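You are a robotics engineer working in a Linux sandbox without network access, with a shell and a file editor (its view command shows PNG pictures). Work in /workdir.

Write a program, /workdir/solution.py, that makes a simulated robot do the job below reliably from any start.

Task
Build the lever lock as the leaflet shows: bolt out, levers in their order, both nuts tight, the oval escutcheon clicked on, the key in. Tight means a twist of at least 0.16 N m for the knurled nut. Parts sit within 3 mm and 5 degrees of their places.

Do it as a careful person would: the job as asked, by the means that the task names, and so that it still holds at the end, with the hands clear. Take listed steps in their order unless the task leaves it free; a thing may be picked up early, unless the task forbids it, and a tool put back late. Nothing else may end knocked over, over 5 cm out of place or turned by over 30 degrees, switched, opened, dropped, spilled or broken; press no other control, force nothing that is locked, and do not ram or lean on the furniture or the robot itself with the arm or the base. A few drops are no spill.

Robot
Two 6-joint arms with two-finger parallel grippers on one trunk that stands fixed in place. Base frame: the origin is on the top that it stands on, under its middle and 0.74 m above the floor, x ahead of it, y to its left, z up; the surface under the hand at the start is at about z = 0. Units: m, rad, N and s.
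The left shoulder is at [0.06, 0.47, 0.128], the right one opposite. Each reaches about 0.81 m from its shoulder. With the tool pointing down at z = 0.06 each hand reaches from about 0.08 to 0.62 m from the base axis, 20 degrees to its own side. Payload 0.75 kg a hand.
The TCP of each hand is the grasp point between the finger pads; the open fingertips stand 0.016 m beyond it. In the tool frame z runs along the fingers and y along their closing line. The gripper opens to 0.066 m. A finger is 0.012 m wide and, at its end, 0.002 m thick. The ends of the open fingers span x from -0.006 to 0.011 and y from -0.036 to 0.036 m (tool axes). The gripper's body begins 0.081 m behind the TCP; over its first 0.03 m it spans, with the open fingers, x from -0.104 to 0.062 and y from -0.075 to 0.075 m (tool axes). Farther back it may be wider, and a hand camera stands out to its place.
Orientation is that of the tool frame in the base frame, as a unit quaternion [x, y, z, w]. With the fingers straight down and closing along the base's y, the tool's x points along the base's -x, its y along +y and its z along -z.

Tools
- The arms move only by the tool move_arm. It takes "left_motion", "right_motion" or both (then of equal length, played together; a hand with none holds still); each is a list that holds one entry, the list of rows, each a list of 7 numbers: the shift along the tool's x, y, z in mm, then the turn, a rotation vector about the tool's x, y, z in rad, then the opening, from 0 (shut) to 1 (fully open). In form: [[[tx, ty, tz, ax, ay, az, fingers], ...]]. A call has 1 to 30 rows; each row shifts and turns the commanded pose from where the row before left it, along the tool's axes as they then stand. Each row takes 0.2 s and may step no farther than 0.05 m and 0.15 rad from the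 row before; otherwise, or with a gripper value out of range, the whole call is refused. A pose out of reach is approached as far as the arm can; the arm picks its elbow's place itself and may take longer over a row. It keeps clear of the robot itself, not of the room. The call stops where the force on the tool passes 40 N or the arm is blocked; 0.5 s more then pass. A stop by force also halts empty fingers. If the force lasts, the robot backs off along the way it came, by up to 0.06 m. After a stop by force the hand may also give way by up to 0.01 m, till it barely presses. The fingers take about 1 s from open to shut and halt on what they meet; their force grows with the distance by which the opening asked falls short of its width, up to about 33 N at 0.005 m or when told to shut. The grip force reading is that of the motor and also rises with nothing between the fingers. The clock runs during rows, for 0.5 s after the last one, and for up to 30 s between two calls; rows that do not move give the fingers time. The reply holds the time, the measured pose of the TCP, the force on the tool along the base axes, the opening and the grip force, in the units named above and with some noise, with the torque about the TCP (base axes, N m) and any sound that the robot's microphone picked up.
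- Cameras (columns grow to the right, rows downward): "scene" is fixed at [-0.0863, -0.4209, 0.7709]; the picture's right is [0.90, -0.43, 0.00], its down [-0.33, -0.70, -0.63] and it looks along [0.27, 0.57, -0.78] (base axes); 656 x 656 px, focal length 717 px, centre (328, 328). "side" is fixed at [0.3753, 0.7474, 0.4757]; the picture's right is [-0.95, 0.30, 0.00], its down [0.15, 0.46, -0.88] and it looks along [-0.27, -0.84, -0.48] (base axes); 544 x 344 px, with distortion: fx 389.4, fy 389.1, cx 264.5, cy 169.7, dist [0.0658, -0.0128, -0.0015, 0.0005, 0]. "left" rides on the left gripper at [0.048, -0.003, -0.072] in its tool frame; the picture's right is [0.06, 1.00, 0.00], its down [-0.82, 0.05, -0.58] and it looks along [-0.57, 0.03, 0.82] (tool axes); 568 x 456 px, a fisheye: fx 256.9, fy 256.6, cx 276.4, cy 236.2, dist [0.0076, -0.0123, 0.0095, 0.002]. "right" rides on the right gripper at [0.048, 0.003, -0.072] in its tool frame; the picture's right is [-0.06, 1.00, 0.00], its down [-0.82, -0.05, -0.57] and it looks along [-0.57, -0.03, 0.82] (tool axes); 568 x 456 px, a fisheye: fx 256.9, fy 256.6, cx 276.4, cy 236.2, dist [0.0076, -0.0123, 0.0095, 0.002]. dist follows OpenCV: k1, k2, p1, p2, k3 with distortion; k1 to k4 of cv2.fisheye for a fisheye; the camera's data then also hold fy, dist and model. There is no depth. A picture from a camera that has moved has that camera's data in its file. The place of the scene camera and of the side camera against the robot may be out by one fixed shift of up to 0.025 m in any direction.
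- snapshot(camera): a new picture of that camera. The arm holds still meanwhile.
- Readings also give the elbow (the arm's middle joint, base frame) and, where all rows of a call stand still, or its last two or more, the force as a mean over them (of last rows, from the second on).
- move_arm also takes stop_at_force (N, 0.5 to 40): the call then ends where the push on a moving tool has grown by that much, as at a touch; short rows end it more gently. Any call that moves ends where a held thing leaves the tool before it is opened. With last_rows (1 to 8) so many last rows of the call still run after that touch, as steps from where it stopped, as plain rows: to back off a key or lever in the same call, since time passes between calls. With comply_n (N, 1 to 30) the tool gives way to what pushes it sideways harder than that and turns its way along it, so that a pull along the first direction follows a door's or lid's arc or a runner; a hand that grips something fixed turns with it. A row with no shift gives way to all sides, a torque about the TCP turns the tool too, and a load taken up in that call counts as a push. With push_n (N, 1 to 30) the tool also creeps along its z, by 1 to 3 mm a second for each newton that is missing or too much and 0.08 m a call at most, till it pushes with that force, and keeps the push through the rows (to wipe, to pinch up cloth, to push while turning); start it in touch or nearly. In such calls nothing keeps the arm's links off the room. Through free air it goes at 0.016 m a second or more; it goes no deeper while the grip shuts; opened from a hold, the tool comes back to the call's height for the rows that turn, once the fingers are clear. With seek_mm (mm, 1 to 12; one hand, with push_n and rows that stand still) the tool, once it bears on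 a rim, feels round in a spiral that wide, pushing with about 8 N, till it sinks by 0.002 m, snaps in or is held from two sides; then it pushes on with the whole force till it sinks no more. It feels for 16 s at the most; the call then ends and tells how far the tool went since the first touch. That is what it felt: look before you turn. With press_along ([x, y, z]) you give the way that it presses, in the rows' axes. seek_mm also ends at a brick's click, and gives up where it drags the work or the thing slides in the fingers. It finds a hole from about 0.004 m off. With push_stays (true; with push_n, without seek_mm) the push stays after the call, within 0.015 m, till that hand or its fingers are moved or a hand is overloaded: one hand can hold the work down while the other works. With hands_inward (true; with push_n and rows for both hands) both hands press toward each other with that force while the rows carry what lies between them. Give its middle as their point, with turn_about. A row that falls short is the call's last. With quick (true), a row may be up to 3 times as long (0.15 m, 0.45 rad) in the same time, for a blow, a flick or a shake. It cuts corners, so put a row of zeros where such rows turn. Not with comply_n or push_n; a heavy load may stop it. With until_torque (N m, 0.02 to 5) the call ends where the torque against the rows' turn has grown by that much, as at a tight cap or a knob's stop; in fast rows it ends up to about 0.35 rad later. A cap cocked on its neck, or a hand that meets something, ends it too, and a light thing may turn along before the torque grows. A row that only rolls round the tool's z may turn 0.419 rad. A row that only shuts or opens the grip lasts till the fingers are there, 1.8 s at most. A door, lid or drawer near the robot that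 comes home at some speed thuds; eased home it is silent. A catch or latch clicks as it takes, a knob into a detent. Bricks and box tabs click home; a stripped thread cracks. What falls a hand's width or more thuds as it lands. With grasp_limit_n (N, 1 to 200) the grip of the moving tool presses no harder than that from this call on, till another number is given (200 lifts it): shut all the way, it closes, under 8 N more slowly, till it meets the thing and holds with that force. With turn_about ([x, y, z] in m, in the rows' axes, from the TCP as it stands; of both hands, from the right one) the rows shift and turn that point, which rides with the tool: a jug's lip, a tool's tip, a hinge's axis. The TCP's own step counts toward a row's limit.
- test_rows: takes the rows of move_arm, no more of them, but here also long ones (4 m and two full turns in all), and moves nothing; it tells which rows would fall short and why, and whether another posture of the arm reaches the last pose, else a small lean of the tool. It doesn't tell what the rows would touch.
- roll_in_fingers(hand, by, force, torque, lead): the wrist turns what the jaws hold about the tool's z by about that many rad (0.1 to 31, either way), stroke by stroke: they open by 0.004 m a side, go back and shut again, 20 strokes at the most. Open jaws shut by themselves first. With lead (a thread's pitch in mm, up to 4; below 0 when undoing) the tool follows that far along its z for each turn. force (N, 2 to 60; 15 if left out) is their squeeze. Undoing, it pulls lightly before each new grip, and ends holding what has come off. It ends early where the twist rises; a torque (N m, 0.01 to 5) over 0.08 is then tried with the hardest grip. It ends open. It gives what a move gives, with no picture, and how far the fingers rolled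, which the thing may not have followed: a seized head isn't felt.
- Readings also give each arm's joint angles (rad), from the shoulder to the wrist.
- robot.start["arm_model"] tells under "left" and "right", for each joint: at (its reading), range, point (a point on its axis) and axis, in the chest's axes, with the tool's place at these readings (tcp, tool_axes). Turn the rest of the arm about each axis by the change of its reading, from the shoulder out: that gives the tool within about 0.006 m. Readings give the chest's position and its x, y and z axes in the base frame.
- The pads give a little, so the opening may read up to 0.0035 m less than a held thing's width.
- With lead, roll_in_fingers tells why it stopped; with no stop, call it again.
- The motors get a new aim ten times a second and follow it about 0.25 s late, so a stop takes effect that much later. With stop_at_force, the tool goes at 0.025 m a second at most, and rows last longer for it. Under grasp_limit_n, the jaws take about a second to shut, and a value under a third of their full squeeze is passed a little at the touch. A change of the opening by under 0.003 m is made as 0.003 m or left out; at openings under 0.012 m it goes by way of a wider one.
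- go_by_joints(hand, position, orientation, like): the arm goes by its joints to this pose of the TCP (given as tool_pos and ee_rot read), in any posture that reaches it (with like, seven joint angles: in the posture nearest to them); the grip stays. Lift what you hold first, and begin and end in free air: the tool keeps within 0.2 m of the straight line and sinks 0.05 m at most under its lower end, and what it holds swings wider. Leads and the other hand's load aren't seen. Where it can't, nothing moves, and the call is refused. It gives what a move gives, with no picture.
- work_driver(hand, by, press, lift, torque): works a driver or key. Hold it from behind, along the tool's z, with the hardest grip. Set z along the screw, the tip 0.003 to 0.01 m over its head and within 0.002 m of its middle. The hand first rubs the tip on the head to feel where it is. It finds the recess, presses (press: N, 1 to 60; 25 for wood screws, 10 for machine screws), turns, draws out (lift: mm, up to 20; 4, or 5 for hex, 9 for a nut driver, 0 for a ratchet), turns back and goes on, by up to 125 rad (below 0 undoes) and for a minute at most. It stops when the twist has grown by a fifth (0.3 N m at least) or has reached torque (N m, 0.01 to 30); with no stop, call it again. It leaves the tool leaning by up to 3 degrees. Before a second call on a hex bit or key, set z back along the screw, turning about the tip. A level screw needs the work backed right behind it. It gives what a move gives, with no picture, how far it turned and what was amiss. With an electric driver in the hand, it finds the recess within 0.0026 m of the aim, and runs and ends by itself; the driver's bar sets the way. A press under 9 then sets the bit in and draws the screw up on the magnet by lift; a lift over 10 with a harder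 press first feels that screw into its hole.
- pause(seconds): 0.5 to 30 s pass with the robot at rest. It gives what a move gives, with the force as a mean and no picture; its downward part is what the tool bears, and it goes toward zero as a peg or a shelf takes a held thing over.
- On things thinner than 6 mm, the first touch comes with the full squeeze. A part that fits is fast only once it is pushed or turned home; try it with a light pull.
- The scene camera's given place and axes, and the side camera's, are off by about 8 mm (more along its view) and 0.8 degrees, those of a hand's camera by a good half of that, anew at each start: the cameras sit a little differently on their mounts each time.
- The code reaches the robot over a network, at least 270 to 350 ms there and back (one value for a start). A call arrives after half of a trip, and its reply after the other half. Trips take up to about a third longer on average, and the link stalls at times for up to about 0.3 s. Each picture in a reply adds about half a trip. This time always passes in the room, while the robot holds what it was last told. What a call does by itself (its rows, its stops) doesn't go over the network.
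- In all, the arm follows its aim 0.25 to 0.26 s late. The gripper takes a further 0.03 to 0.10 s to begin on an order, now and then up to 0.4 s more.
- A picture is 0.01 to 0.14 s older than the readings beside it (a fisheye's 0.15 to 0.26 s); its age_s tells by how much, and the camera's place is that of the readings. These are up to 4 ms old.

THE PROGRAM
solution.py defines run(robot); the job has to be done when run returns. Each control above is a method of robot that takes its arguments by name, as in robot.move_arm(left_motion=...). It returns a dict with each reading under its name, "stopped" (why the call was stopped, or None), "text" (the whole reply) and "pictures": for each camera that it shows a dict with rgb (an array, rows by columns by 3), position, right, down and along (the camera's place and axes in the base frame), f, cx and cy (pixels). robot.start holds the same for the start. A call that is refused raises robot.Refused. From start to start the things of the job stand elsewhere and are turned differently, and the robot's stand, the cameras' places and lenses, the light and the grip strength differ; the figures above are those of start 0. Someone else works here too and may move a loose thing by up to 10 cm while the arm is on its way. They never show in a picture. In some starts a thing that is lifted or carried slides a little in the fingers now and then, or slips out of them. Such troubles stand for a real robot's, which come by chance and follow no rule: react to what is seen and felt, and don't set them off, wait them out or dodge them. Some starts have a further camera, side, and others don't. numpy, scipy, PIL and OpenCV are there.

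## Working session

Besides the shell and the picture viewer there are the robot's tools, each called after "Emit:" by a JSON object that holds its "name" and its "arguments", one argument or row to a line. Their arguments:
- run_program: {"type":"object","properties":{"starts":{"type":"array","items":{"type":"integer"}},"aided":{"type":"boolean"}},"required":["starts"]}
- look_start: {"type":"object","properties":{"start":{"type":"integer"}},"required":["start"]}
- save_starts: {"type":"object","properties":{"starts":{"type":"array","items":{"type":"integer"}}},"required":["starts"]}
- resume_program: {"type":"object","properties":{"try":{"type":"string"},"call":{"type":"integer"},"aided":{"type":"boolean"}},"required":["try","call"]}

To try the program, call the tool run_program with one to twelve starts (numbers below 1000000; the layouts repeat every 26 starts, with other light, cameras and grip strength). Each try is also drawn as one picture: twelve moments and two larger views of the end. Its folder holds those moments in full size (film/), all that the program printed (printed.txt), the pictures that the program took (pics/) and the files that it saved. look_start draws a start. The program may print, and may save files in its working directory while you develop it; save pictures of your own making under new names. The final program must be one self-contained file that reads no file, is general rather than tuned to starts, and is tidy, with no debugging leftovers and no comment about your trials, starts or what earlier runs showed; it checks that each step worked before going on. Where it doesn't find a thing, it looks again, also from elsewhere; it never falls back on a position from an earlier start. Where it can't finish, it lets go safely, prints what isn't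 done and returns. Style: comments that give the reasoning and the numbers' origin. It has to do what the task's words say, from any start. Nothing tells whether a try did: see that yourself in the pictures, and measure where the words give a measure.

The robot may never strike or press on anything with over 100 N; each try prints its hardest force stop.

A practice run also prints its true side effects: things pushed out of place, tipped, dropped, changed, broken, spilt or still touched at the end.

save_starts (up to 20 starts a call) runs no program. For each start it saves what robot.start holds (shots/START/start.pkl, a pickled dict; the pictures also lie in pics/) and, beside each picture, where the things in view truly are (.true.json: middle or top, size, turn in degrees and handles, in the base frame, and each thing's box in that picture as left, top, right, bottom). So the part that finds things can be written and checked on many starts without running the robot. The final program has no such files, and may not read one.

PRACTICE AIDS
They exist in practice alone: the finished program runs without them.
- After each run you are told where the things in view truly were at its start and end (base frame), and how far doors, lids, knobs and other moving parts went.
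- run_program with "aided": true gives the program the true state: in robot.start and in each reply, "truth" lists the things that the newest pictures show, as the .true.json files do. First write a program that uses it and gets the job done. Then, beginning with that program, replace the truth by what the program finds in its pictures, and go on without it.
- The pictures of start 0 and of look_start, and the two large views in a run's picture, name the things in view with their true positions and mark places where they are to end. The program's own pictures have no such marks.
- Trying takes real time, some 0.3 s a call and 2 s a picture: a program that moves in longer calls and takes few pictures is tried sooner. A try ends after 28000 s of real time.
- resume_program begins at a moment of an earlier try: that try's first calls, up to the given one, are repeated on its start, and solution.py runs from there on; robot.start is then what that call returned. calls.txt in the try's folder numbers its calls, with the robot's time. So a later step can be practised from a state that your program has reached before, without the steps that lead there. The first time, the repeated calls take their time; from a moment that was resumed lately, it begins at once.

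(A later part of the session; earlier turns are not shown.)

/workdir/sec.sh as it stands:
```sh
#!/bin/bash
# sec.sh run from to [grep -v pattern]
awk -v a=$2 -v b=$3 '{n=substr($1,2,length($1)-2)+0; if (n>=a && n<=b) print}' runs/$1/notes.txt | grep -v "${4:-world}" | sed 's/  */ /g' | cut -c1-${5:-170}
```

View /workdir/v/a.png

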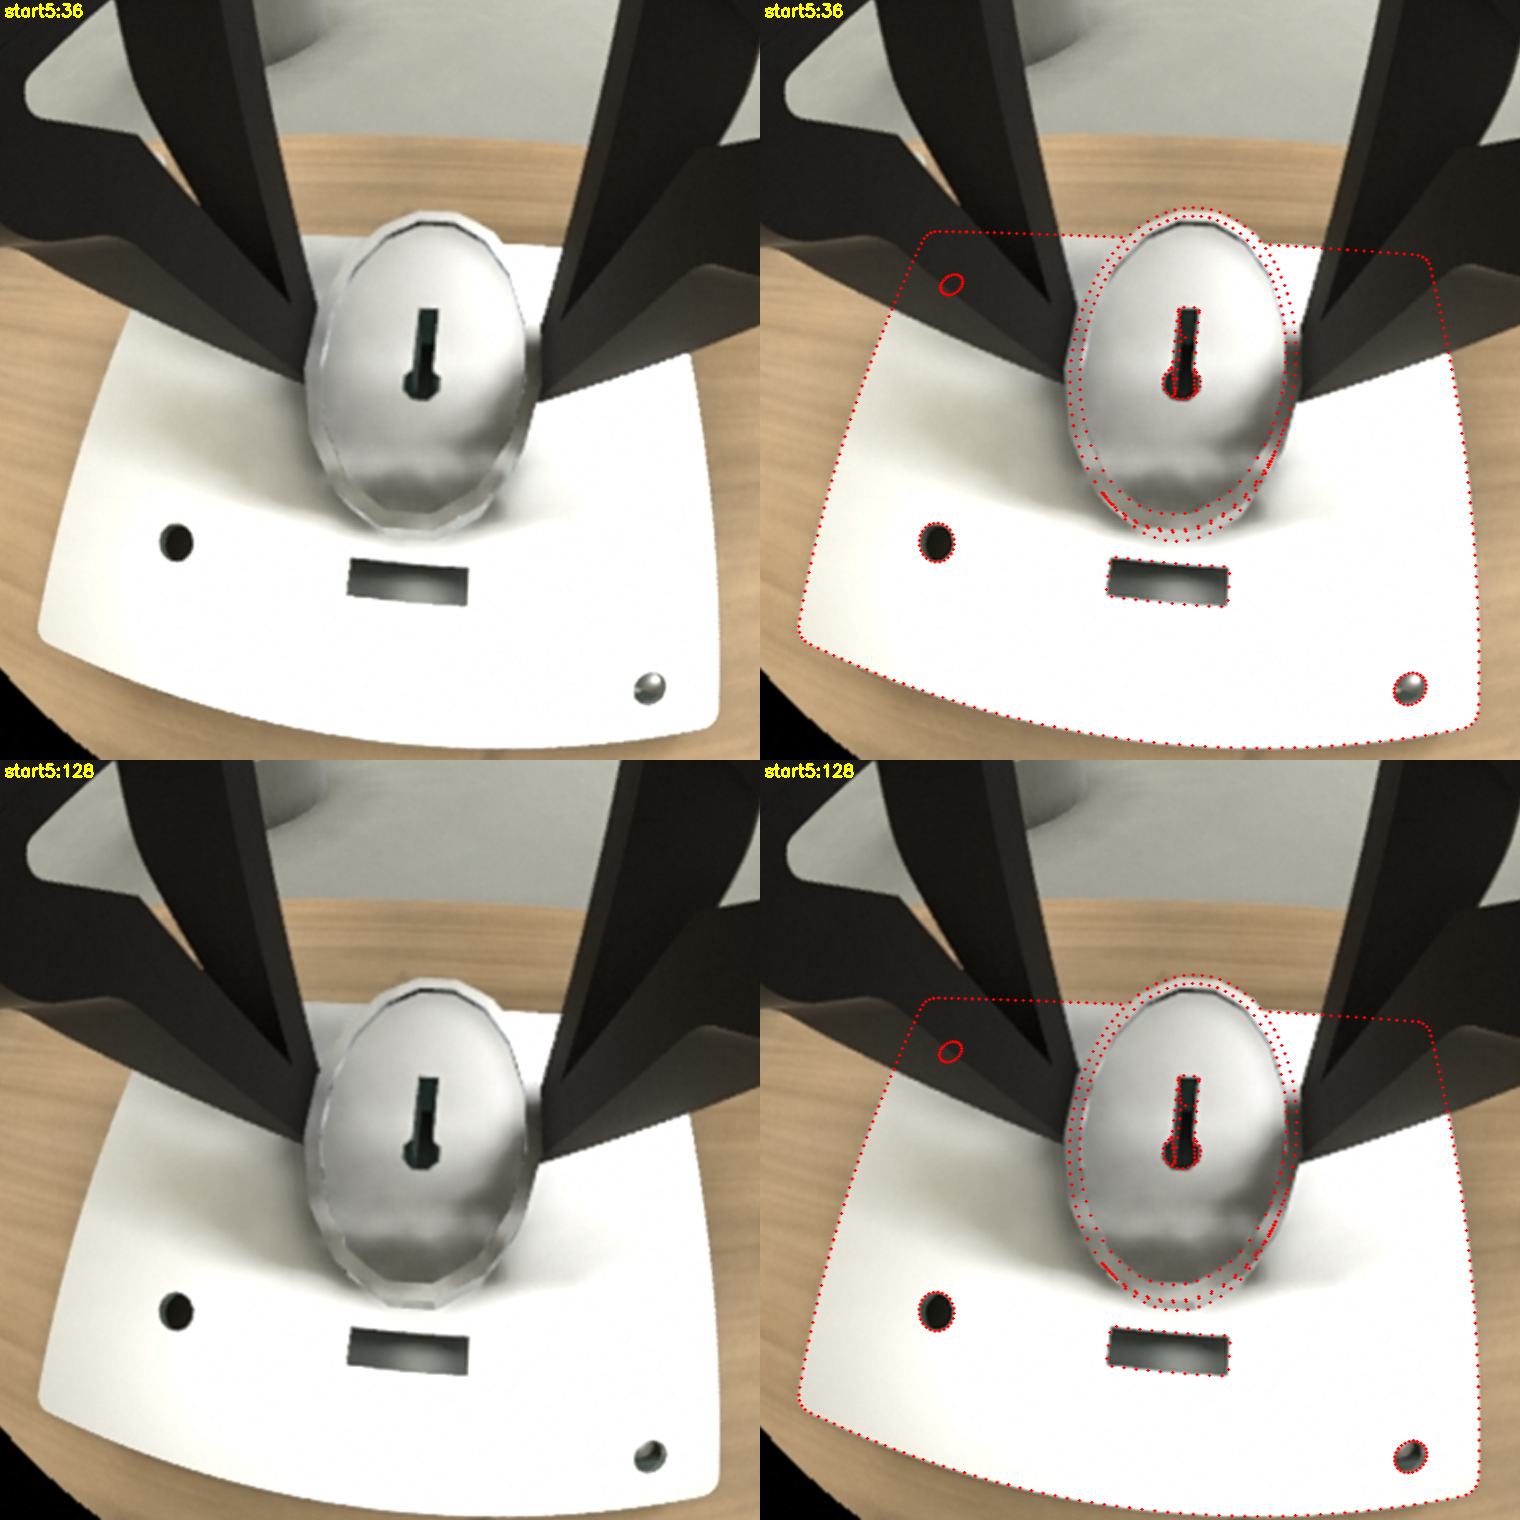

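```bash
cd /workdir; ./sec.sh 020_start6 300 365 'world\|examine' 150 | grep -v "^\[[0-9]*\] move [0-4]\.[0-9] " | cut -c1-135; echo; ./sec.sh 020_start21 188 248 'world\|move\|examine' 135
```

```text
[301] grip 0 -> 22.7 33.2
[302] move 20.0 miss [-0.62 0.32 -1.25] 0.26deg F [-1.5, 2.5, -1.1] open 22.7
[303] hand nut 0.74 n59 d [ 0.12 0. 0.16 0.01 -0.99 -0.05] seat [ 26.6 -57.25 -6.08 -0.24 1.11 69. ] | err [-0.3 -1.2 -0.1] yaw -178.0 
[303] -- lead_in
[305] STOPPED move_arm stopped in row 23 (left hand): the held thing left the tool; the commanded pose is now the measured one
[305] move 67.1 miss [ 27.7 -55.53 -16.59] 27.00deg F [-0.8, -0.7, -1.2] open 0.0
[305] PRINT Trouble: the left hand was stopped on its way
[305] -- put_away
[306] grip 4.0 -> 3.9 0.2
[307] move 20.0 miss [-0.13 0.65 -4.38] 0.26deg F [-0.4, -0.1, -0.8] open 3.9
[307] -- put_away
[307] -- find
[308] move 8.7 miss [-0.81 0.78 0.92] 0.11deg F [-0.3, 3.2, -0.1] open 66.1
[309] inspect nut True [ -5.4 -101.1 6.8] y10 t0
[309] take left 7.8 lean 0 [ 0. 0. 22.5 0. 180. 0. ] 39.4 None 0.4s
[309] -- pick
[311] move 8.2 miss [-0.38 0.6 -1.01] 0.50deg F [-0.9, 3.2, -1.5] open 38.9
[312] track nut 0.78 n90 d [ 0.19 -0.01 -0.81 0.03 -0.03 -0.49] | err [ 0.5 0.1 -1. ] yaw 80.3 tilt 0.0/0
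[312] rating 0.99
[313] move 32.7 miss [ 0.54 -2.3 1.3 ] 0.39deg F [-0.3, -0.8, -0.2] open 38.9
[315] track nut 0.84 n85 d [-0.01 -0.12 -0.05 0.09 -0.01 -0.05] | err [ 0.6 0.2 -1. ] yaw 80.3 tilt 0.1/0
[316] move 9.6 miss [ 0.67 -1.09 1.55] 0.31deg F [-0.6, 0.4, -0.8] open 38.9
[319] grip 0 -> 22.4 33.0
[320] move 20.0 miss [ 0.62 -0.51 -2.15] 0.15deg F [0.2, -0.4, -0.1] open 22.4
[321] hand nut 0.84 n61 d [-0.05 0.05 0.22 0.04 0.09 -0.13] seat [ 29.23 -53.14 -7.64 0.21 0.01 128.89] | err [ 0.3 -0.2 -0.6] yaw 79.9
[321] -- lead_in
[323] move 65.6 miss [0.91 0.83 0.83] 0.18deg F [0.1, -0.7, -1.6] open 22.4
[324] hand nut 0.71 n59 d [ 0.19 0.1 0.02 0.11 -0.93 -0.06] seat [ 1.43 1.76 19.34 1.34 0.23 -150.09] | err [ 0.3 -0.3 -0.7] yaw 79.9 t
[325] move 5.7 miss [-1.13 0.63 1.92] 0.53deg F [0.5, -0.3, -0.5] open 22.4
[328] hand nut 0.80 n58 d [ 0.04 -0.09 -0.1 -0.04 -0.12 0.04] seat [ -0.18 -0.57 13.27 0.24 0.03 -150.23] | err [-0.2 0.4 -0.7] yaw 79.
[329] move 7.8 miss [-0.39 -0.28 1.32] 0.25deg F [0.3, -0.1, -0.2] open 22.4
[330] hand nut 0.82 n58 d [-0.08 -0.01 0.14 0.01 0.05 -0. ] seat [ -0.38 -0.47 6.99 -0.18 -0.34 -150.12] | err [ 0.6 -0.4 -0. ] yaw 79.
[330] -- screw_down
[331] rolled 17.104 6
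[332] track nut 0.82 n81 d [-0.12 -0.41 -1.17 -0.44 -0.03 0.3 ] | err [-0.1 -0.4 0.6] yaw 112.3 tilt 0.4/0
[333] move 7.9 miss [-2.1 -0.18 -0.48] 0.37deg F [0.0, -0.4, -0.7] open 35.6
[337] rolled 18.85 7
[338] track nut 0.76 n82 d [-0.15 -0.52 0.13 -0.38 -0.05 -0.24] | err [ 0.8 -1.5 0.4] yaw 108.8 tilt 0.4/0
[341] STOPPED roll_in_fingers the twist at the wrist rose to the torque asked for
[341] rolled 4.922 5
[342] track nut 0.71 n82 d [ 0.09 -0.03 -0.19 0.3 -0.21 0.05] | err [ 1.1 -1.1 0.6] yaw 18.1 tilt 0.4/0
[347] STOPPED roll_in_fingers the grip shut on nothing
[347] rolled 1.065 2
[348] track nut 0.84 n6 d [ 0.03 0.08 0.36 -0.17 0.06 -0.07] | err [ 0.2 -0.3 0.8] yaw 16.9 tilt 0.2/0
[349] move 19.9 miss [ 0.55 2.7 -4.19] 0.84deg F [0.5, 1.6, -1.0] open 35.0
[350] move 11.2 miss [ 0.77 -1.37 -1.51] 0.19deg F [0.7, -2.5, -0.3] open 35.0
[354] STOPPED roll_in_fingers the grip shut on nothing
[354] rolled 2.513 4
[355] track nut 0.78 n52 d [-0.17 -0.34 0.21 1.25 0.34 0.21] | err [-0.1 0.5 0.7] yaw 6.2 tilt 1.3/0
[356] STOPPED roll_in_fingers the jaws are shut, and hold nothing
[356] rolled 0.0 0
[357] track nut 0.79 n52 d [-0.18 -0.31 -0.06 1.25 0.29 0.06] | err [-0.1 0.5 0.6] yaw 6.1 tilt 1.3/0
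[357] PRINT Trouble: the nut does not come tight
[357] -- put_away
[358] grip 4.0 -> 3.9 0.0
[359] move 15.0 miss [-0.17 2.84 -4.95] 0.99deg F [-0.1, 0.7, -1.7] open 3.9
[359] -- put_away
[359] -- screw_down
[360] move 8.0 miss [-0.02 1.46 -1.56] 0.21deg F [0.3, 1.9, -1.2] open 35.0
[361] move 13.5 miss [ 0.68 0.8 -1.18] 0.42deg F [-1.0, 2.1, 0.0] open 35.0
[363] STOPPED roll_in_fingers the twist at the wrist rose to the torque asked for
[363] rolled 1.466 3
[364] track nut 0.71 n82 d [-0.02 -0.08 -0.04 0.88 0.39 0.01] | err [ 0. -0.2 0.4] yaw 18.0 tilt 1.0/0
[365] move 19.6 miss [-1.92 0.74 -2.68] 0.39deg F [0.0, 0.1, -0.9] open 35.3
[365] Traceback (most recent call last):

[190] grip 33.4 -> 33.4 0.1
[192] grip 66.0 -> 66.0 0.2
[192] -- find
[194] inspect nut True [ -5.3 -104.9 7. ] y10 t0
[194] take left 7.8 lean 0 [ -0. -0. 22.5 0. 180. 0. ] 39.4 None 0.8s
[194] -- pick
[196] track nut 0.78 n89 d [-0.2 -0.15 0.29 -0.15 -0.02 -0.68] | err [0.7 0.3 0.3] yaw -177.8 tilt 0.1/0
[196] rating 1.08
[198] track nut 0.81 n85 d [-0.25 0.1 0.61 0.01 -0.07 -0.06] | err [0.8 0.5 0.9] yaw -177.9 tilt 0.1/0
[202] grip 0 -> 22.8 33.2
[204] hand nut 0.68 n62 d [ 0.68 0.08 0.19 -0.09 0.39 -0.03] seat [ -46.48 -153.56 -7.5 -0.29 0.17 -110.94] | err [0.6 1.4 0.5] yaw -17
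[204] -- lead_in
[206] hand nut 0.86 n63 d [-0.02 -0.05 -0.06 0.07 0.13 0.02] seat [ -0.9 -1.2 19.85 -0.53 -0.92 -150.25] | err [1.1 0.9 0.8] yaw -178.3
[210] hand nut 0.87 n63 d [-0.07 -0.04 0.05 -0.01 0.18 -0.02] seat [ -0.64 0.32 13.38 -0.16 0.3 -150.02] | err [0.4 1.3 1.4] yaw -178.0
[212] hand nut 0.85 n64 d [-0.08 -0.01 -0.08 -0.02 0.4 -0.02] seat [ 0.76 1.05 6.28 -0.55 0.3 -150.14] | err [0.8 1. 1.3] yaw -178.1 ti
[212] -- screw_down
[213] rolled 16.581 6
[214] track nut 0.80 n81 d [ 0.14 1.7 -0.07 -0.24 0.42 -0.11] | err [0.2 1.7 1.1] yaw -161.1 tilt 0.5/0
[216] rolled 15.708 6
[217] track nut 0.75 n84 d [ 0.3 2.13 0.11 -1.3 0.21 0.06] | err [0.3 2.3 1.2] yaw 21.1 tilt 1.3/0
[222] STOPPED roll_in_fingers the twist at the wrist rose to the torque asked for
[222] rolled 6.562 5
[223] track nut 0.75 n80 d [ 0.6 0.49 -1.19 -0.25 0.17 -0.15] | err [-0.4 0.5 0.2] yaw 2.9 tilt 0.3/0
[226] STOPPED roll_in_fingers the grip shut on nothing
[226] rolled 1.396 2
[227] track nut 0.89 n2 d [ 0. -0.02 0.31 0.02 0. 0.07] | err [-0.9 -0.3 0.3] yaw 4.1 tilt 0.0/0
[231] STOPPED roll_in_fingers the twist at the wrist rose to the torque asked for
[231] rolled 1.763 3
[232] track nut 0.73 n81 d [ 0.17 0.69 0.87 -0.49 0.2 0.1 ] | err [0.2 0.8 1. ] yaw 4.1 tilt 0.5/0
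[235] STOPPED roll_in_fingers the grip shut on nothing
[235] rolled 1.326 3
[236] track nut 0.89 n29 d [ 0.01 -0.05 1.29 0.93 -0.34 -0. ] | err [-0.2 -0.9 2.1] yaw 5.0 tilt 1.0/0
[236] PRINT Trouble: the nut does not come tight
[236] -- put_away
[237] grip 12.5 -> 12.2 0.1
[238] -- put_away
[238] -- screw_down
[241] STOPPED roll_in_fingers the twist at the wrist rose to the torque asked for
[241] rolled 2.059 3
[242] track nut 0.78 n81 d [-0.01 0.6 -1.15 -0.53 0.66 -0.05] | err [1.1 0.7 0.7] yaw 6.9 tilt 0.8/0
[244] STOPPED roll_in_fingers the twist at the wrist rose to the torque asked for
[244] rolled 1.815 4
[245] track nut 0.74 n79 d [ 0.23 0.58 -0.32 -0.15 0.5 -0.44] | err [0.3 0.6 0.1] yaw 10.6 tilt 0.5/0
[247] grip 66.0 -> 66.0 0.0
[247] -- check_seat
[248] track nut 0.80 n83 d [ 0.25 0.87 0.7 -0.5 -0.01 0.12] | err [0.2 0.9 0.7] yaw 11.1 tilt 0.5/0
[248] ===== escutcheon 2190 s
[248] take left 8.3 lean 0 [ 3.15 0. 15. 0. 180. 0. ] 49 None 0.3s
[248] -- pick
```

```bash
cd /workdir && wc -l src/*.py && cat src/a_geometry.py src/e_parts.py
```

```text
   218 src/a_geometry.py
   217 src/b_view.py
    57 src/c_chain.py
    98 src/d_fingers.py
   202 src/e_parts.py
   204 src/f_arm.py
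    68 src/g_relief.py
   208 src/h_search.py
   135 src/j_scene.py
   144 src/k_planning.py
   119 src/l_finding.py
   202 src/m_handling.py
   133 src/n_steps.py
   103 src/z_log.py
  2108 total
import copy
import itertools

import cv2
import numpy as np
from scipy.spatial.transform import Rotation

# --------------------------------------------------------------------------------------
# Poses: 4 x 4 matrices in millimetres; angles are given in degrees.
# --------------------------------------------------------------------------------------

X, Y, Z = np.eye(3)


def pose(place=(0, 0, 0), axes=None):
    T = np.eye(4)
    T[:3, 3] = place
    if axes is not None:
        T[:3, :3] = axes
    return T


def shift(x=0.0, y=0.0, z=0.0):
    return pose((x, y, z))


def turn(axis, degrees):
    return pose(axes=Rotation.from_rotvec(np.radians(degrees) * unit(axis)).as_matrix())


def inverse(T):
    return pose(-T[:3, :3].T @ T[:3, 3], T[:3, :3].T)


def carry(T, points):
    return np.asarray(points, float) @ T[:3, :3].T + T[:3, 3]


def unit(v):
    v = np.asarray(v, float)
    return v / np.maximum(np.linalg.norm(v, axis=-1, keepdims=True), 1e-12)


def as_pose(step):
    """The pose for six numbers: a shift in mm and a rotation vector in degrees."""
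    return pose(step[:3], Rotation.from_rotvec(np.radians(step[3:])).as_matrix())


def as_step(T):
    return np.r_[T[:3, 3], np.degrees(Rotation.from_matrix(T[:3, :3]).as_rotvec())]


def gap(A, B):
    """How far two poses are apart: (mm, degrees)."""
    step = as_step(inverse(A) @ B)
    return np.linalg.norm(step[:3]), np.linalg.norm(step[3:])


def yaw_of(T):
    return np.degrees(np.arctan2(T[1, 0] - T[0, 1], T[0, 0] + T[1, 1]))


def tilt_of(T):
    return np.degrees(np.arccos(np.clip(T[2, 2], -1, 1)))


def wrap(degrees):
    return (degrees + 180) % 360 - 180


def grid(xs, ys, zs):
    return np.stack(np.meshgrid(xs, ys, zs), -1).reshape(-1, 3)


def widen(mask, pixels):
    return cv2.dilate(mask, cv2.getStructuringElement(cv2.MORPH_ELLIPSE, (2 * pixels + 1,) * 2))


def doubt(sigmas, frame=np.eye(4)):
    """The covariance of a pose whose errors (3 in mm, 3 in degrees) are independent in `frame`."""
    R, arm = frame[:3, :3], np.radians(np.cross(frame[:3, 3], frame[:3, :3].T).T)
    root = np.block([[R, arm], [np.zeros((3, 3)), R]]) * sigmas
    return root @ root.T


# --------------------------------------------------------------------------------------
# Shapes: every thing is a few prisms, seen by the cameras as sample points on their edges.
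# --------------------------------------------------------------------------------------

def box(x0, x1, y0, y1):
    return np.array([(x0, y0), (x1, y0), (x1, y1), (x0, y1)], float)


def oval(x, y, rx, ry=None, corners=24):
    a = np.arange(corners) * 2 * np.pi / corners
    return np.c_[x + rx * np.cos(a), y + (ry or rx) * np.sin(a)]


def rounded_box(x0, x1, y0, y1, radius):
    centres = [(x1 - radius, y1 - radius), (x0 + radius, y1 - radius),
               (x0 + radius, y0 + radius), (x1 - radius, y0 + radius)]
    return np.vstack([oval(x, y, radius, corners=16)[np.arange(4 * i, 4 * i + 5) % 16]
                      for i, (x, y) in enumerate(centres)])


def cross2(a, b):
    return a[..., 0] * b[..., 1] - a[..., 1] * b[..., 0]


class Prism:
    """An outline with holes, raised from z0 to z1 in `frame`. `rims` names the ends whose
    edges show ("t" top, "b" bottom, "s" the sides); they are sampled `sparse` times more thinly."""

    def __init__(self, outline, z0, z1, holes=(), frame=None, rims="tbs", sparse=1):
        self.rings = []
        for i, ring in enumerate([outline, *holes]):
            ring = np.asarray(ring, float)
            anticlockwise = cross2(ring, np.roll(ring, -1, 0)).sum() > 0
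            self.rings.append(ring if anticlockwise == (i == 0) else ring[::-1])
        self.z0, self.z1, self.rims, self.sparse = z0, z1, rims, sparse
        self.frame = np.eye(4) if frame is None else frame
        self.starts = np.vstack(self.rings)
        self.sides = np.vstack([np.roll(ring, -1, 0) - ring for ring in self.rings])
        self.low, self.high = self.starts.min(0), self.starts.max(0)
        self.corners = carry(self.frame, [(*corner, z) for z in (z0, z1) for corner in self.rings[0]])

    def moved(self, T):
        return Prism(self.rings[0], self.z0, self.z1, self.rings[1:], T @ self.frame, self.rims, self.sparse)

    def skin(self):
        """Points at most 4 mm apart round both of its ends."""
        round_ = np.vstack([a + side * np.linspace(0, 1, int(np.linalg.norm(side) / 4) + 1, False)[:, None]
                            for a, side in zip(self.starts, self.sides)])
        return carry(self.frame, np.vstack([np.c_[round_, np.full(len(round_), z)] for z in (self.z0, self.z1)]))

    def contains(self, points):
        """Even-odd test of plane points against the outline and its holes."""
        rel = points[:, None] - self.starts
        rise = self.sides[:, 1]
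        spans = (rel[..., 1] >= 0) != (rel[..., 1] >= rise)
        return (spans & ((cross2(self.sides, rel) > 0) == (rise > 0))).sum(1) % 2 == 1

    def hides(self, points, eye):
        """Which lines of sight from `points` to `eye` run through this prism."""
        back = inverse(self.frame)
        points, eye = carry(back, points), carry(back, eye)
        way = eye - points
        way[np.abs(way) < 1e-9] = 1e-9
        t0 = (np.r_[self.low, self.z0] - points) / way
        t1 = (np.r_[self.high, self.z1] - points) / way
        enter = np.maximum(np.minimum(t0, t1).max(1), 0)
        leave = np.minimum(np.maximum(t0, t1).min(1), 1)
        hidden = enter < leave
        near = np.flatnonzero(hidden)
        if len(near):
            a = (points[near] + way[near] * enter[near, None])[:, :2]
            d = (way[near] * (leave - enter)[near, None])[:, :2]
            rel = self.starts - a[:, None]
            det = cross2(d[:, None], self.sides)
            det[np.abs(det) < 1e-12] = 1e-12
            s, t = cross2(rel, self.sides) / det, cross2(rel, d[:, None]) / det
            crossed = ((s > 0) & (s < 1) & (t >= 0) & (t <= 1)).any(1)
            hidden[near] = crossed | self.contains(a + d / 2)
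        return hidden

    def edges(self):
        """Its edges as (start, end, normal of one face, normal of the other, smooth)."""
        for ring in self.rings:
            way = unit(np.roll(ring, -1, 0) - ring)
            normals = np.c_[way[:, 1], -way[:, 0], np.zeros(len(ring))]
            for i, a in enumerate(ring):
                b = ring[(i + 1) % len(ring)]
                if "t" in self.rims:
                    yield np.r_[a, self.z1], np.r_[b, self.z1], Z, normals[i], False
                if "b" in self.rims:
                    yield np.r_[a, self.z0], np.r_[b, self.z0], -Z, normals[i], False
                if "s" in self.rims and self.z1 - self.z0 > 3.5:
                    smooth = normals[i] @ normals[i - 1] > 0.85
                    yield np.r_[a, self.z0], np.r_[a, self.z1], normals[i - 1], normals[i], smooth


class Shape:
    """Prisms and painted lines (start, end, normal of their face), sampled `spacing` mm apart."""

    def __init__(self, prisms, lines=(), spacing=2.0, counts=None):
        self.prisms, self.spacing = prisms, spacing
        edges = [(carry(p.frame, a), carry(p.frame, b), p.frame[:3, :3] @ n, p.frame[:3, :3] @ m, smooth, p.sparse)
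                 for p in prisms for a, b, n, m, smooth in p.edges()]
        edges += [(np.array(a, float), np.array(b, float), n, n, False, 1) for a, b, n in lines]
        a, b, n, m, smooth, sparse = (np.array(column) for column in zip(*edges))
        length = np.linalg.norm(b - a, axis=1) / sparse
        self.counts = np.maximum(np.round(length / spacing), 1).astype(int) if counts is None else counts
        self.edge = np.repeat(np.arange(len(a)), self.counts)
        part = np.concatenate([(np.arange(k) + 0.5) / k for k in self.counts])
        self.points = a[self.edge] + (b - a)[self.edge] * part[:, None]
        self.tangents = unit(b - a)[self.edge]
        self.normals = n[self.edge], m[self.edge]
        self.smooth, self.painted = smooth[self.edge], self.edge >= len(a) - len(lines)
        self.weights = np.minimum(length / self.counts / spacing, 1)[self.edge]
        self.corners = np.vstack([prism.corners for prism in prisms] or [self.points])
        self.skin = np.vstack([self.points] + [prism.skin() for prism in prisms])
        self.middle = (self.corners.min(0) + self.corners.max(0)) / 2

    def hides(self, points, eye):
        hidden = np.zeros(len(points), bool)
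        for prism in self.prisms:
            hidden |= prism.hides(points, eye)
        return hidden

    def seen_from(self, eye):
        """Which samples show from `eye`; a round side shows only where it is the outline."""
        sight = unit(eye - self.points)
        one, other = ((sight * n).sum(1) > 0 for n in self.normals)
        seen = np.where(self.smooth, one != other, one | other)
        lifted = self.points + 0.3 * sight + 0.1 * unit(self.normals[0] + self.normals[1])
        seen[seen] = ~self.hides(lifted[seen], eye)
        return seen


# --------------------------------------------------------------------------------------
# The kit, measured in close hand pictures. The world frame has its origin under the middle
# of the case, on the board; the bolt shoots along +y. Each part's own axes are those of the
# world once it is in its place.
# --------------------------------------------------------------------------------------

TABLE = -12.0                       # the board is 12 mm thick
BOARD = (-141, 129, -300, 300)
FLOOR, RIM = 3.0, 23.0              # heights of the case's floor and of its walls
PIVOT, KEYHOLE, BOSS = (22, -34), (-10, 8), (-16.5, 7.9)
STUDS = [(41, 49), (-34, -48)]
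STUD_TOP, PIVOT_TOP = 36.0, 33.0
THREAD, PITCH = 5.5, 0.8            # a nut slides down its stud to this height, and is screwed from there
HOLDER = (-76, -250)                # the hole of the key's holder
PLATE, LEVER = 3.0, 2.5             # thickness of the bolt's plate and of a lever
CAP = 2.0                           # and of the cap's plate
LEAFLET = (193, 420, 265)           # how far it leans back, its width and its height


def case_prisms():
    wall = [(35.6, 62), (48.5, 62), (50, 60.5), (50, -60.5), (48.5, -62), (-48.5, -62), (-50, -60.5), (-50, 60.5),
            (-48.5, 62), (8.4, 62), (8.4, 59), (-47, 59), (-47, -59), (47, -59), (47, 59), (35.6, 59)]
    prisms = [Prism(wall, FLOOR, RIM), Prism(rounded_box(-50, 50, -62, 62, 2), 0, FLOOR, rims=""),
              Prism(oval(*KEYHOLE, 5.8), FLOOR, 7, [oval(*KEYHOLE, 3)], rims="t"),
              Prism(oval(*PIVOT, 3), FLOOR, 30, rims=""), Prism(oval(*PIVOT, 1.8), 30, PIVOT_TOP, rims="t"),
              Prism(box(36.75, 38.5, -27.8, 7.8), FLOOR, 11.2, rims="tb")]
    for stud in STUDS:
        prisms += [Prism(oval(*stud, 4.1), FLOOR, RIM, rims="t"), Prism(oval(*stud, 2.5), RIM, STUD_TOP, rims="ts")]
    for side in (1, -1):            # the ward block's two pins, and the two ends of the comb's pocket
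        prisms += [Prism(oval(-34, 8 + 18 * side, 2.35), FLOOR, 15.5, rims=""),
                   Prism(oval(-34, 8 + 18 * side, 1.3), 15.5, 18, rims="t")]
        end = np.array([(47, 22.85), (38.5, 22.85), (38.5, 17.8), (36.75, 17.8), (36.75, 24.6), (47, 24.6)])
        prisms.append(Prism(end * (1, side) + (0, -10), FLOOR, 19))
    return prisms


def fixture_prisms():
    """The case, the blocks that hold it, the key's holder and the board's label."""
    corner = np.array([(50, 48), (59, 48), (59, 71), (38, 71), (38, 62), (50, 62)])
    return case_prisms() + [Prism(corner * (a, b), 0, 9, rims="") for a in (1, -1) for b in (1, -1)] + [
        Prism(box(-19, 15, -12, 12) + HOLDER, 0, 26, [box(-16, 5, -5, 5) + HOLDER], rims=""),
        Prism(box(-138, -123.5, 195.5, 293), -1, 0, rims="t", sparse=2)]


def board_prisms():
    """The board, two pegs, and the stands of the escutcheon and of the levers."""
    return [Prism(box(*BOARD), TABLE, 0, rims="tb", sparse=3), Prism(oval(-106, -135, 10, 22), 0, 10, rims=""),
            *(Prism(oval(x, -262, 2, corners=8), 0, 7, rims="") for x in (14, 75)),
            *(Prism(box(x - 6, x + 6, y - 4, y + 56), 0, 10, rims="") for x in (69, -6, -81) for y in (120, 225))]


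class Grip:
    """The pads close along `axis` on a part that is `width` wide there, their tips 3 mm beyond
    `centre`. The hand may pitch about that axis, and stay up to `give` mm higher to keep
    clear. A grip that is not `final` only serves to turn the part over or to move it; one
    with a `cost` is a second choice."""

    def __init__(self, centre, axis, width, give, pitches=(0,), final=True, pad=PAD, cost=0):
        self.width, self.give, self.final, self.cost = width, give, final, cost
        across = turn(Z, 90 * axis[0]) @ turn(X, 90 * axis[2]) @ turn(Y, 90 * axis[2])
        self.holds = [pose(centre) @ turn(axis, pitch) @ across @ turn(Z, yaw) @ DOWN @ shift(-pad, 0, 3 - TIP)
                      for pitch in pitches for yaw in (0, 180)]


ANY_PITCH, SOME_PITCH = np.arange(-180, 180, 7.5), np.arange(-50, 51, 10)


class Part:
    """`seat` is its place in the lock; it first meets the lock `entry` mm above that, and may be
    let go `drop` mm above it. It shows its `colour` round the point `mark`. `alike` are moves
    after which it is the same, `rests` the ways that it can lie on a flat top."""

    def __init__(self, name, shape, colour, seat, grips, entry, drop, mark=None, alike=(), rests=()):
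        self.name, self.shape, self.colour, self.seat = name, shape, colour, seat
        self.grips, self.entry, self.drop = grips, entry, drop
        self.mark = shape.middle if mark is None else np.array(mark, float)
        self.alike, self.rests = [np.eye(4), *alike], [np.eye(4), *rests]
        self.close_up = shape       # its shape with all that shows while it is in the hand
        self.pose = None            # where it was seen last
        self.placed = False         # on or in the lock, though perhaps not yet fast
        self.failures = []          # tool poses at which it could not be taken

    def lying(self, turned, spot, level):
        """Its pose when it is turned that way, with its mark over the spot, on a top at that level."""
        x, y, _ = carry(turned, self.mark)
        return shift(spot[0] - x, spot[1] - y, level - carry(turned, self.shape.corners)[:, 2].min()) @ turned

    def nearest_rest(self, T):
        """What is left of that pose once the nearest way of lying flat is taken out of it."""
        return min((T @ alike @ inverse(rest) for rest in self.rests for alike in self.alike), key=tilt_of)

    def levelled(self, T):
        """That pose; if it is within 4 degrees of lying flat, it is made to lie quite flat."""
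        left, middle = self.nearest_rest(T), pose(carry(T, self.shape.middle))
        return middle @ turn(np.cross(left[:3, 2], Z), tilt_of(left)) @ inverse(middle) @ T if tilt_of(left) < 4 else T

    def apart(self, A, B):
        """How far two poses of it differ: (mm, degrees)."""
        middle = pose(self.shape.middle)
        return min((gap(A @ alike @ middle, B @ middle) for alike in self.alike), key=lambda both: both[1])

    @property
    def middle(self):
        return carry(self.pose, self.shape.middle)


def comb():
    # Six bright leaves, one for each lever, show on both sides and leave a dark strip below.
    # From afar they run together, and only their common outline is seen.
    body, corners = [Prism(box(-3.6, 3.6, -22, 22), 0, 19)], box(-20.3, 20.3, 3.1, 17.4)
    gaps = [((-20.3, z), (20.3, z)) for leaf in range(5) for z in np.array([4.7, 5.75]) + leaf * LEVER]
    outline, stripes = ([((3.85 * side, *a), (3.85 * side, *b), side * X) for side in (1, -1) for a, b in lines]
                        for lines in (list(zip(corners, np.roll(corners, 1, 0))), gaps))
    part = Part("spring comb", Shape(body, outline, 1.5), "blued", shift(42.75, -10, FLOOR),
                [Grip((-2.6, 0, 16), Y, 44, 1), Grip((0, 0, 10), Y, 44, 4.5, ANY_PITCH, False),
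                 Grip((0, 0, 10), X, 7.7, 4, final=False), Grip((0, 0, 9.5), Z, 19, 2, (0, 180), False)],
                16, 4, alike=[turn(Z, 180)], rests=[turn(Y, 90)])
    part.close_up = Shape(body, outline + stripes, 1.5)
    return part


def ward():
    half = np.array([(-6, 23), (-5, 24), (15, 24), (16, 23), (16, 13.2), (12.6, 11), (8.7, 4.2)])
    outline = np.vstack([half, half[::-1] * (1, -1)])
    shape = Shape([Prism(outline, 0, 16, [oval(0, y, 2.65, corners=16) for y in (18, -18)])], spacing=1.5)
    return Part("ward block", shape, "brass", shift(-34, 8, FLOOR),
                [Grip((4, 0, 10), Y, 48, 3), Grip((5, 0, 8), Y, 48, 4, ANY_PITCH, False),
                 *(Grip((5, y, 9), X, 22, 3, SOME_PITCH, False) for y in (18, -18))], 15, 2,
                rests=[turn(Y, 90), turn(Y, -90)])


def bolt():
    plate = [(13, -7.3), (13, 70), (-13, 70), (-13, 46), (-8, 46), (-8, 37.3), (-13, 37.3), (-13, -7.3)]
    shape = Shape([Prism(plate, 0, 4, [box(-3.5, 3.5, -3.8, 14.8)], rims="t"), Prism(box(-13, 13, 70, 110), 0, 18),
                   Prism(box(-2, 2, 46, 50), 4, 25.5, rims="ts")], spacing=1.5)
    return Part("bolt", shape, "brass", shift(*PIVOT, FLOOR),
                [Grip((0, 90, 11), Y, 40, 3), Grip((0, 105, 12), X, 26, 2),
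                 Grip((0, 90, 9), Y, 40, 3, ANY_PITCH, False), Grip((0, 85, 9), X, 26, 4, SOME_PITCH, False)],
                PIVOT_TOP - FLOOR, 2, (0, 90, 8), rests=[turn(Y, 90), turn(Y, -90)])


def lever(colour, level, belly, slot):
    """The levers differ in how far their belly stands out and in where the gate's slot is."""
    outline = [(14, 20), (14, 61), (-12, 61), (-belly, 56), (2.9 - belly, 42), (-belly, 28), (-12, 20),
               (-9.1, -4), (-4, -9), (4, -9), (10, -4)]
    gate = [(side * x + (slot if x < 2 else 0), y) for side in (1, -1) for x, y in
            [(4.3, 33.1), (4.3, 38.8), (1.6, 38.8), (1.6, 45.1), (4.3, 45.1), (4.3, 51)][::side]]
    shape = Shape([Prism(outline, 0, LEVER, [oval(0, 0, 3.3), gate], rims="t")],
                  [((14, 27.8, LEVER), (-belly, 27.8, LEVER), Z)], 1.5)
    height = FLOOR + PLATE + level * LEVER
    # The fingers have the most room in the case at its head. Near its shoulder, though, an arm
    # can only get at the other end. It may drop the last bit once it is on the bolt's stump.
    grips = [Grip(((14 - belly) / 2, y, 1.2), X, 14 + belly, 2.3, SOME_PITCH[2:-2], cost=cost) for y, cost in ((57.5, 0), (25, 4))]
    grips.append(Grip((0.7, 2, 1.2), X, 22, 2.3, SOME_PITCH[1:-1], cost=7))
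    return Part(colour + " lever", shape, colour, shift(*PIVOT, height), grips,
                PIVOT_TOP - height, min(26 - height, 10), (0, 13, LEVER))


def cap():
    a = np.radians(np.linspace(-140, 140, 17))
    keyhole = np.vstack([3.1 * np.c_[np.cos(a), np.sin(a)], [(-2.6, 1.85), (-14.8, 1.85), (-14.8, -1.85), (-2.6, -1.85)]])
    holes = [oval(*stud, 2.9) for stud in STUDS] + [oval(*PIVOT, 3.7), box(18.6, 25.5, -1.9, 17.9)]
    shape = Shape([Prism(rounded_box(-50, 50, -62, 62, 3), 0, CAP, holes, rims="t"),
                   Prism(oval(*BOSS, 31.4, 18.9, 32), CAP, 13, [keyhole + KEYHOLE]),
                   Prism(oval(*BOSS, 31.4, 18.9, 32), 13, 15, [oval(*BOSS, 29, 17.2, 32)], rims="t")])
    return Part("cap", shape, "steel", shift(z=RIM), [Grip((*BOSS, 8), Y, 37.8, 3)], STUD_TOP - RIM, 1, (0, 0, CAP))


def nut(stud):
    hole = [oval(0, 0, 2.7, corners=16)]
    shape = Shape([Prism(oval(0, 0, 11.7), 5, 14, hole), Prism(oval(0, 0, 5.5, corners=16), 0, 5, hole)], spacing=1.5)
    # The final grip has the nut on the tool's own axis, about which the wrist will turn it.
    return Part("nut", shape, "brass", shift(*stud, RIM + CAP),
                [Grip((0, 0, 9.5), Y, 23.4, 1.5, pad=0), Grip((0, 0, 9.5), Y, 23.4, 3, ANY_PITCH, False),
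                 Grip((0, 0, 7), Z, 14, 2, final=False)],
                STUD_TOP - RIM - CAP, 0, alike=[turn(Z, a) for a in range(15, 360, 15)], rests=[turn(Y, 90), turn(Y, 180)])


def escutcheon():
    # A shallow, shiny dome: only its outline and its slot show steadily.
    slot = [(*corner, 3) for corner in rounded_box(-9.8, 9.8, -3.3, 3.3, 2.5)]
    shape = Shape([Prism(oval(0, 0, 28.2, 16.6, 32), 0, 1, rims="t"), Prism(oval(0, 0, 22, 11), 1, 3, rims="")],
                  [(a, b, Z) for a, b in zip(slot, slot[1:] + slot[:1])], 1.5)
    return Part("escutcheon", shape, "steel", shift(*BOSS, RIM + 13), [Grip((0, 0, 2), Y, 33, 2)], 2, 4,
                alike=[turn(Z, 180)])


def key():
    shape = Shape([Prism(oval(0, 0, 2.65, corners=16), 0, 57, rims="bs"),
                   Prism(oval(0, 70, 14, corners=32), -1.9, 1.9, [oval(0, 70, 8.25)], turn(X, 90)),
                   Prism(box(-13.2, -2, -1.2, 1.2), 5.5, 17)], spacing=1.5)
    return Part("key", shape, "steel", shift(*KEYHOLE, FLOOR), [Grip((0, 0, 70), X, 28, 4, ANY_PITCH)],
                RIM + 16 - FLOOR, 3, (0, 0, 60), rests=[turn(X, 90), turn(X, -90)])


def kit():
    """The parts in the order of the leaflet's steps."""
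    levers = [("red", 19.0, -1.4), ("white", 13.2, 1.6), ("blue", 16.1, 0.1),
              ("black", 21.0, -2.4), ("green", 14.6, 0.8), ("purple", 17.6, -0.7)]
    return [comb(), ward(), bolt(), *(lever(colour, level, *cut) for level, (colour, *cut) in enumerate(levers)),
            cap(), *map(nut, STUDS), escutcheon(), key()]
```

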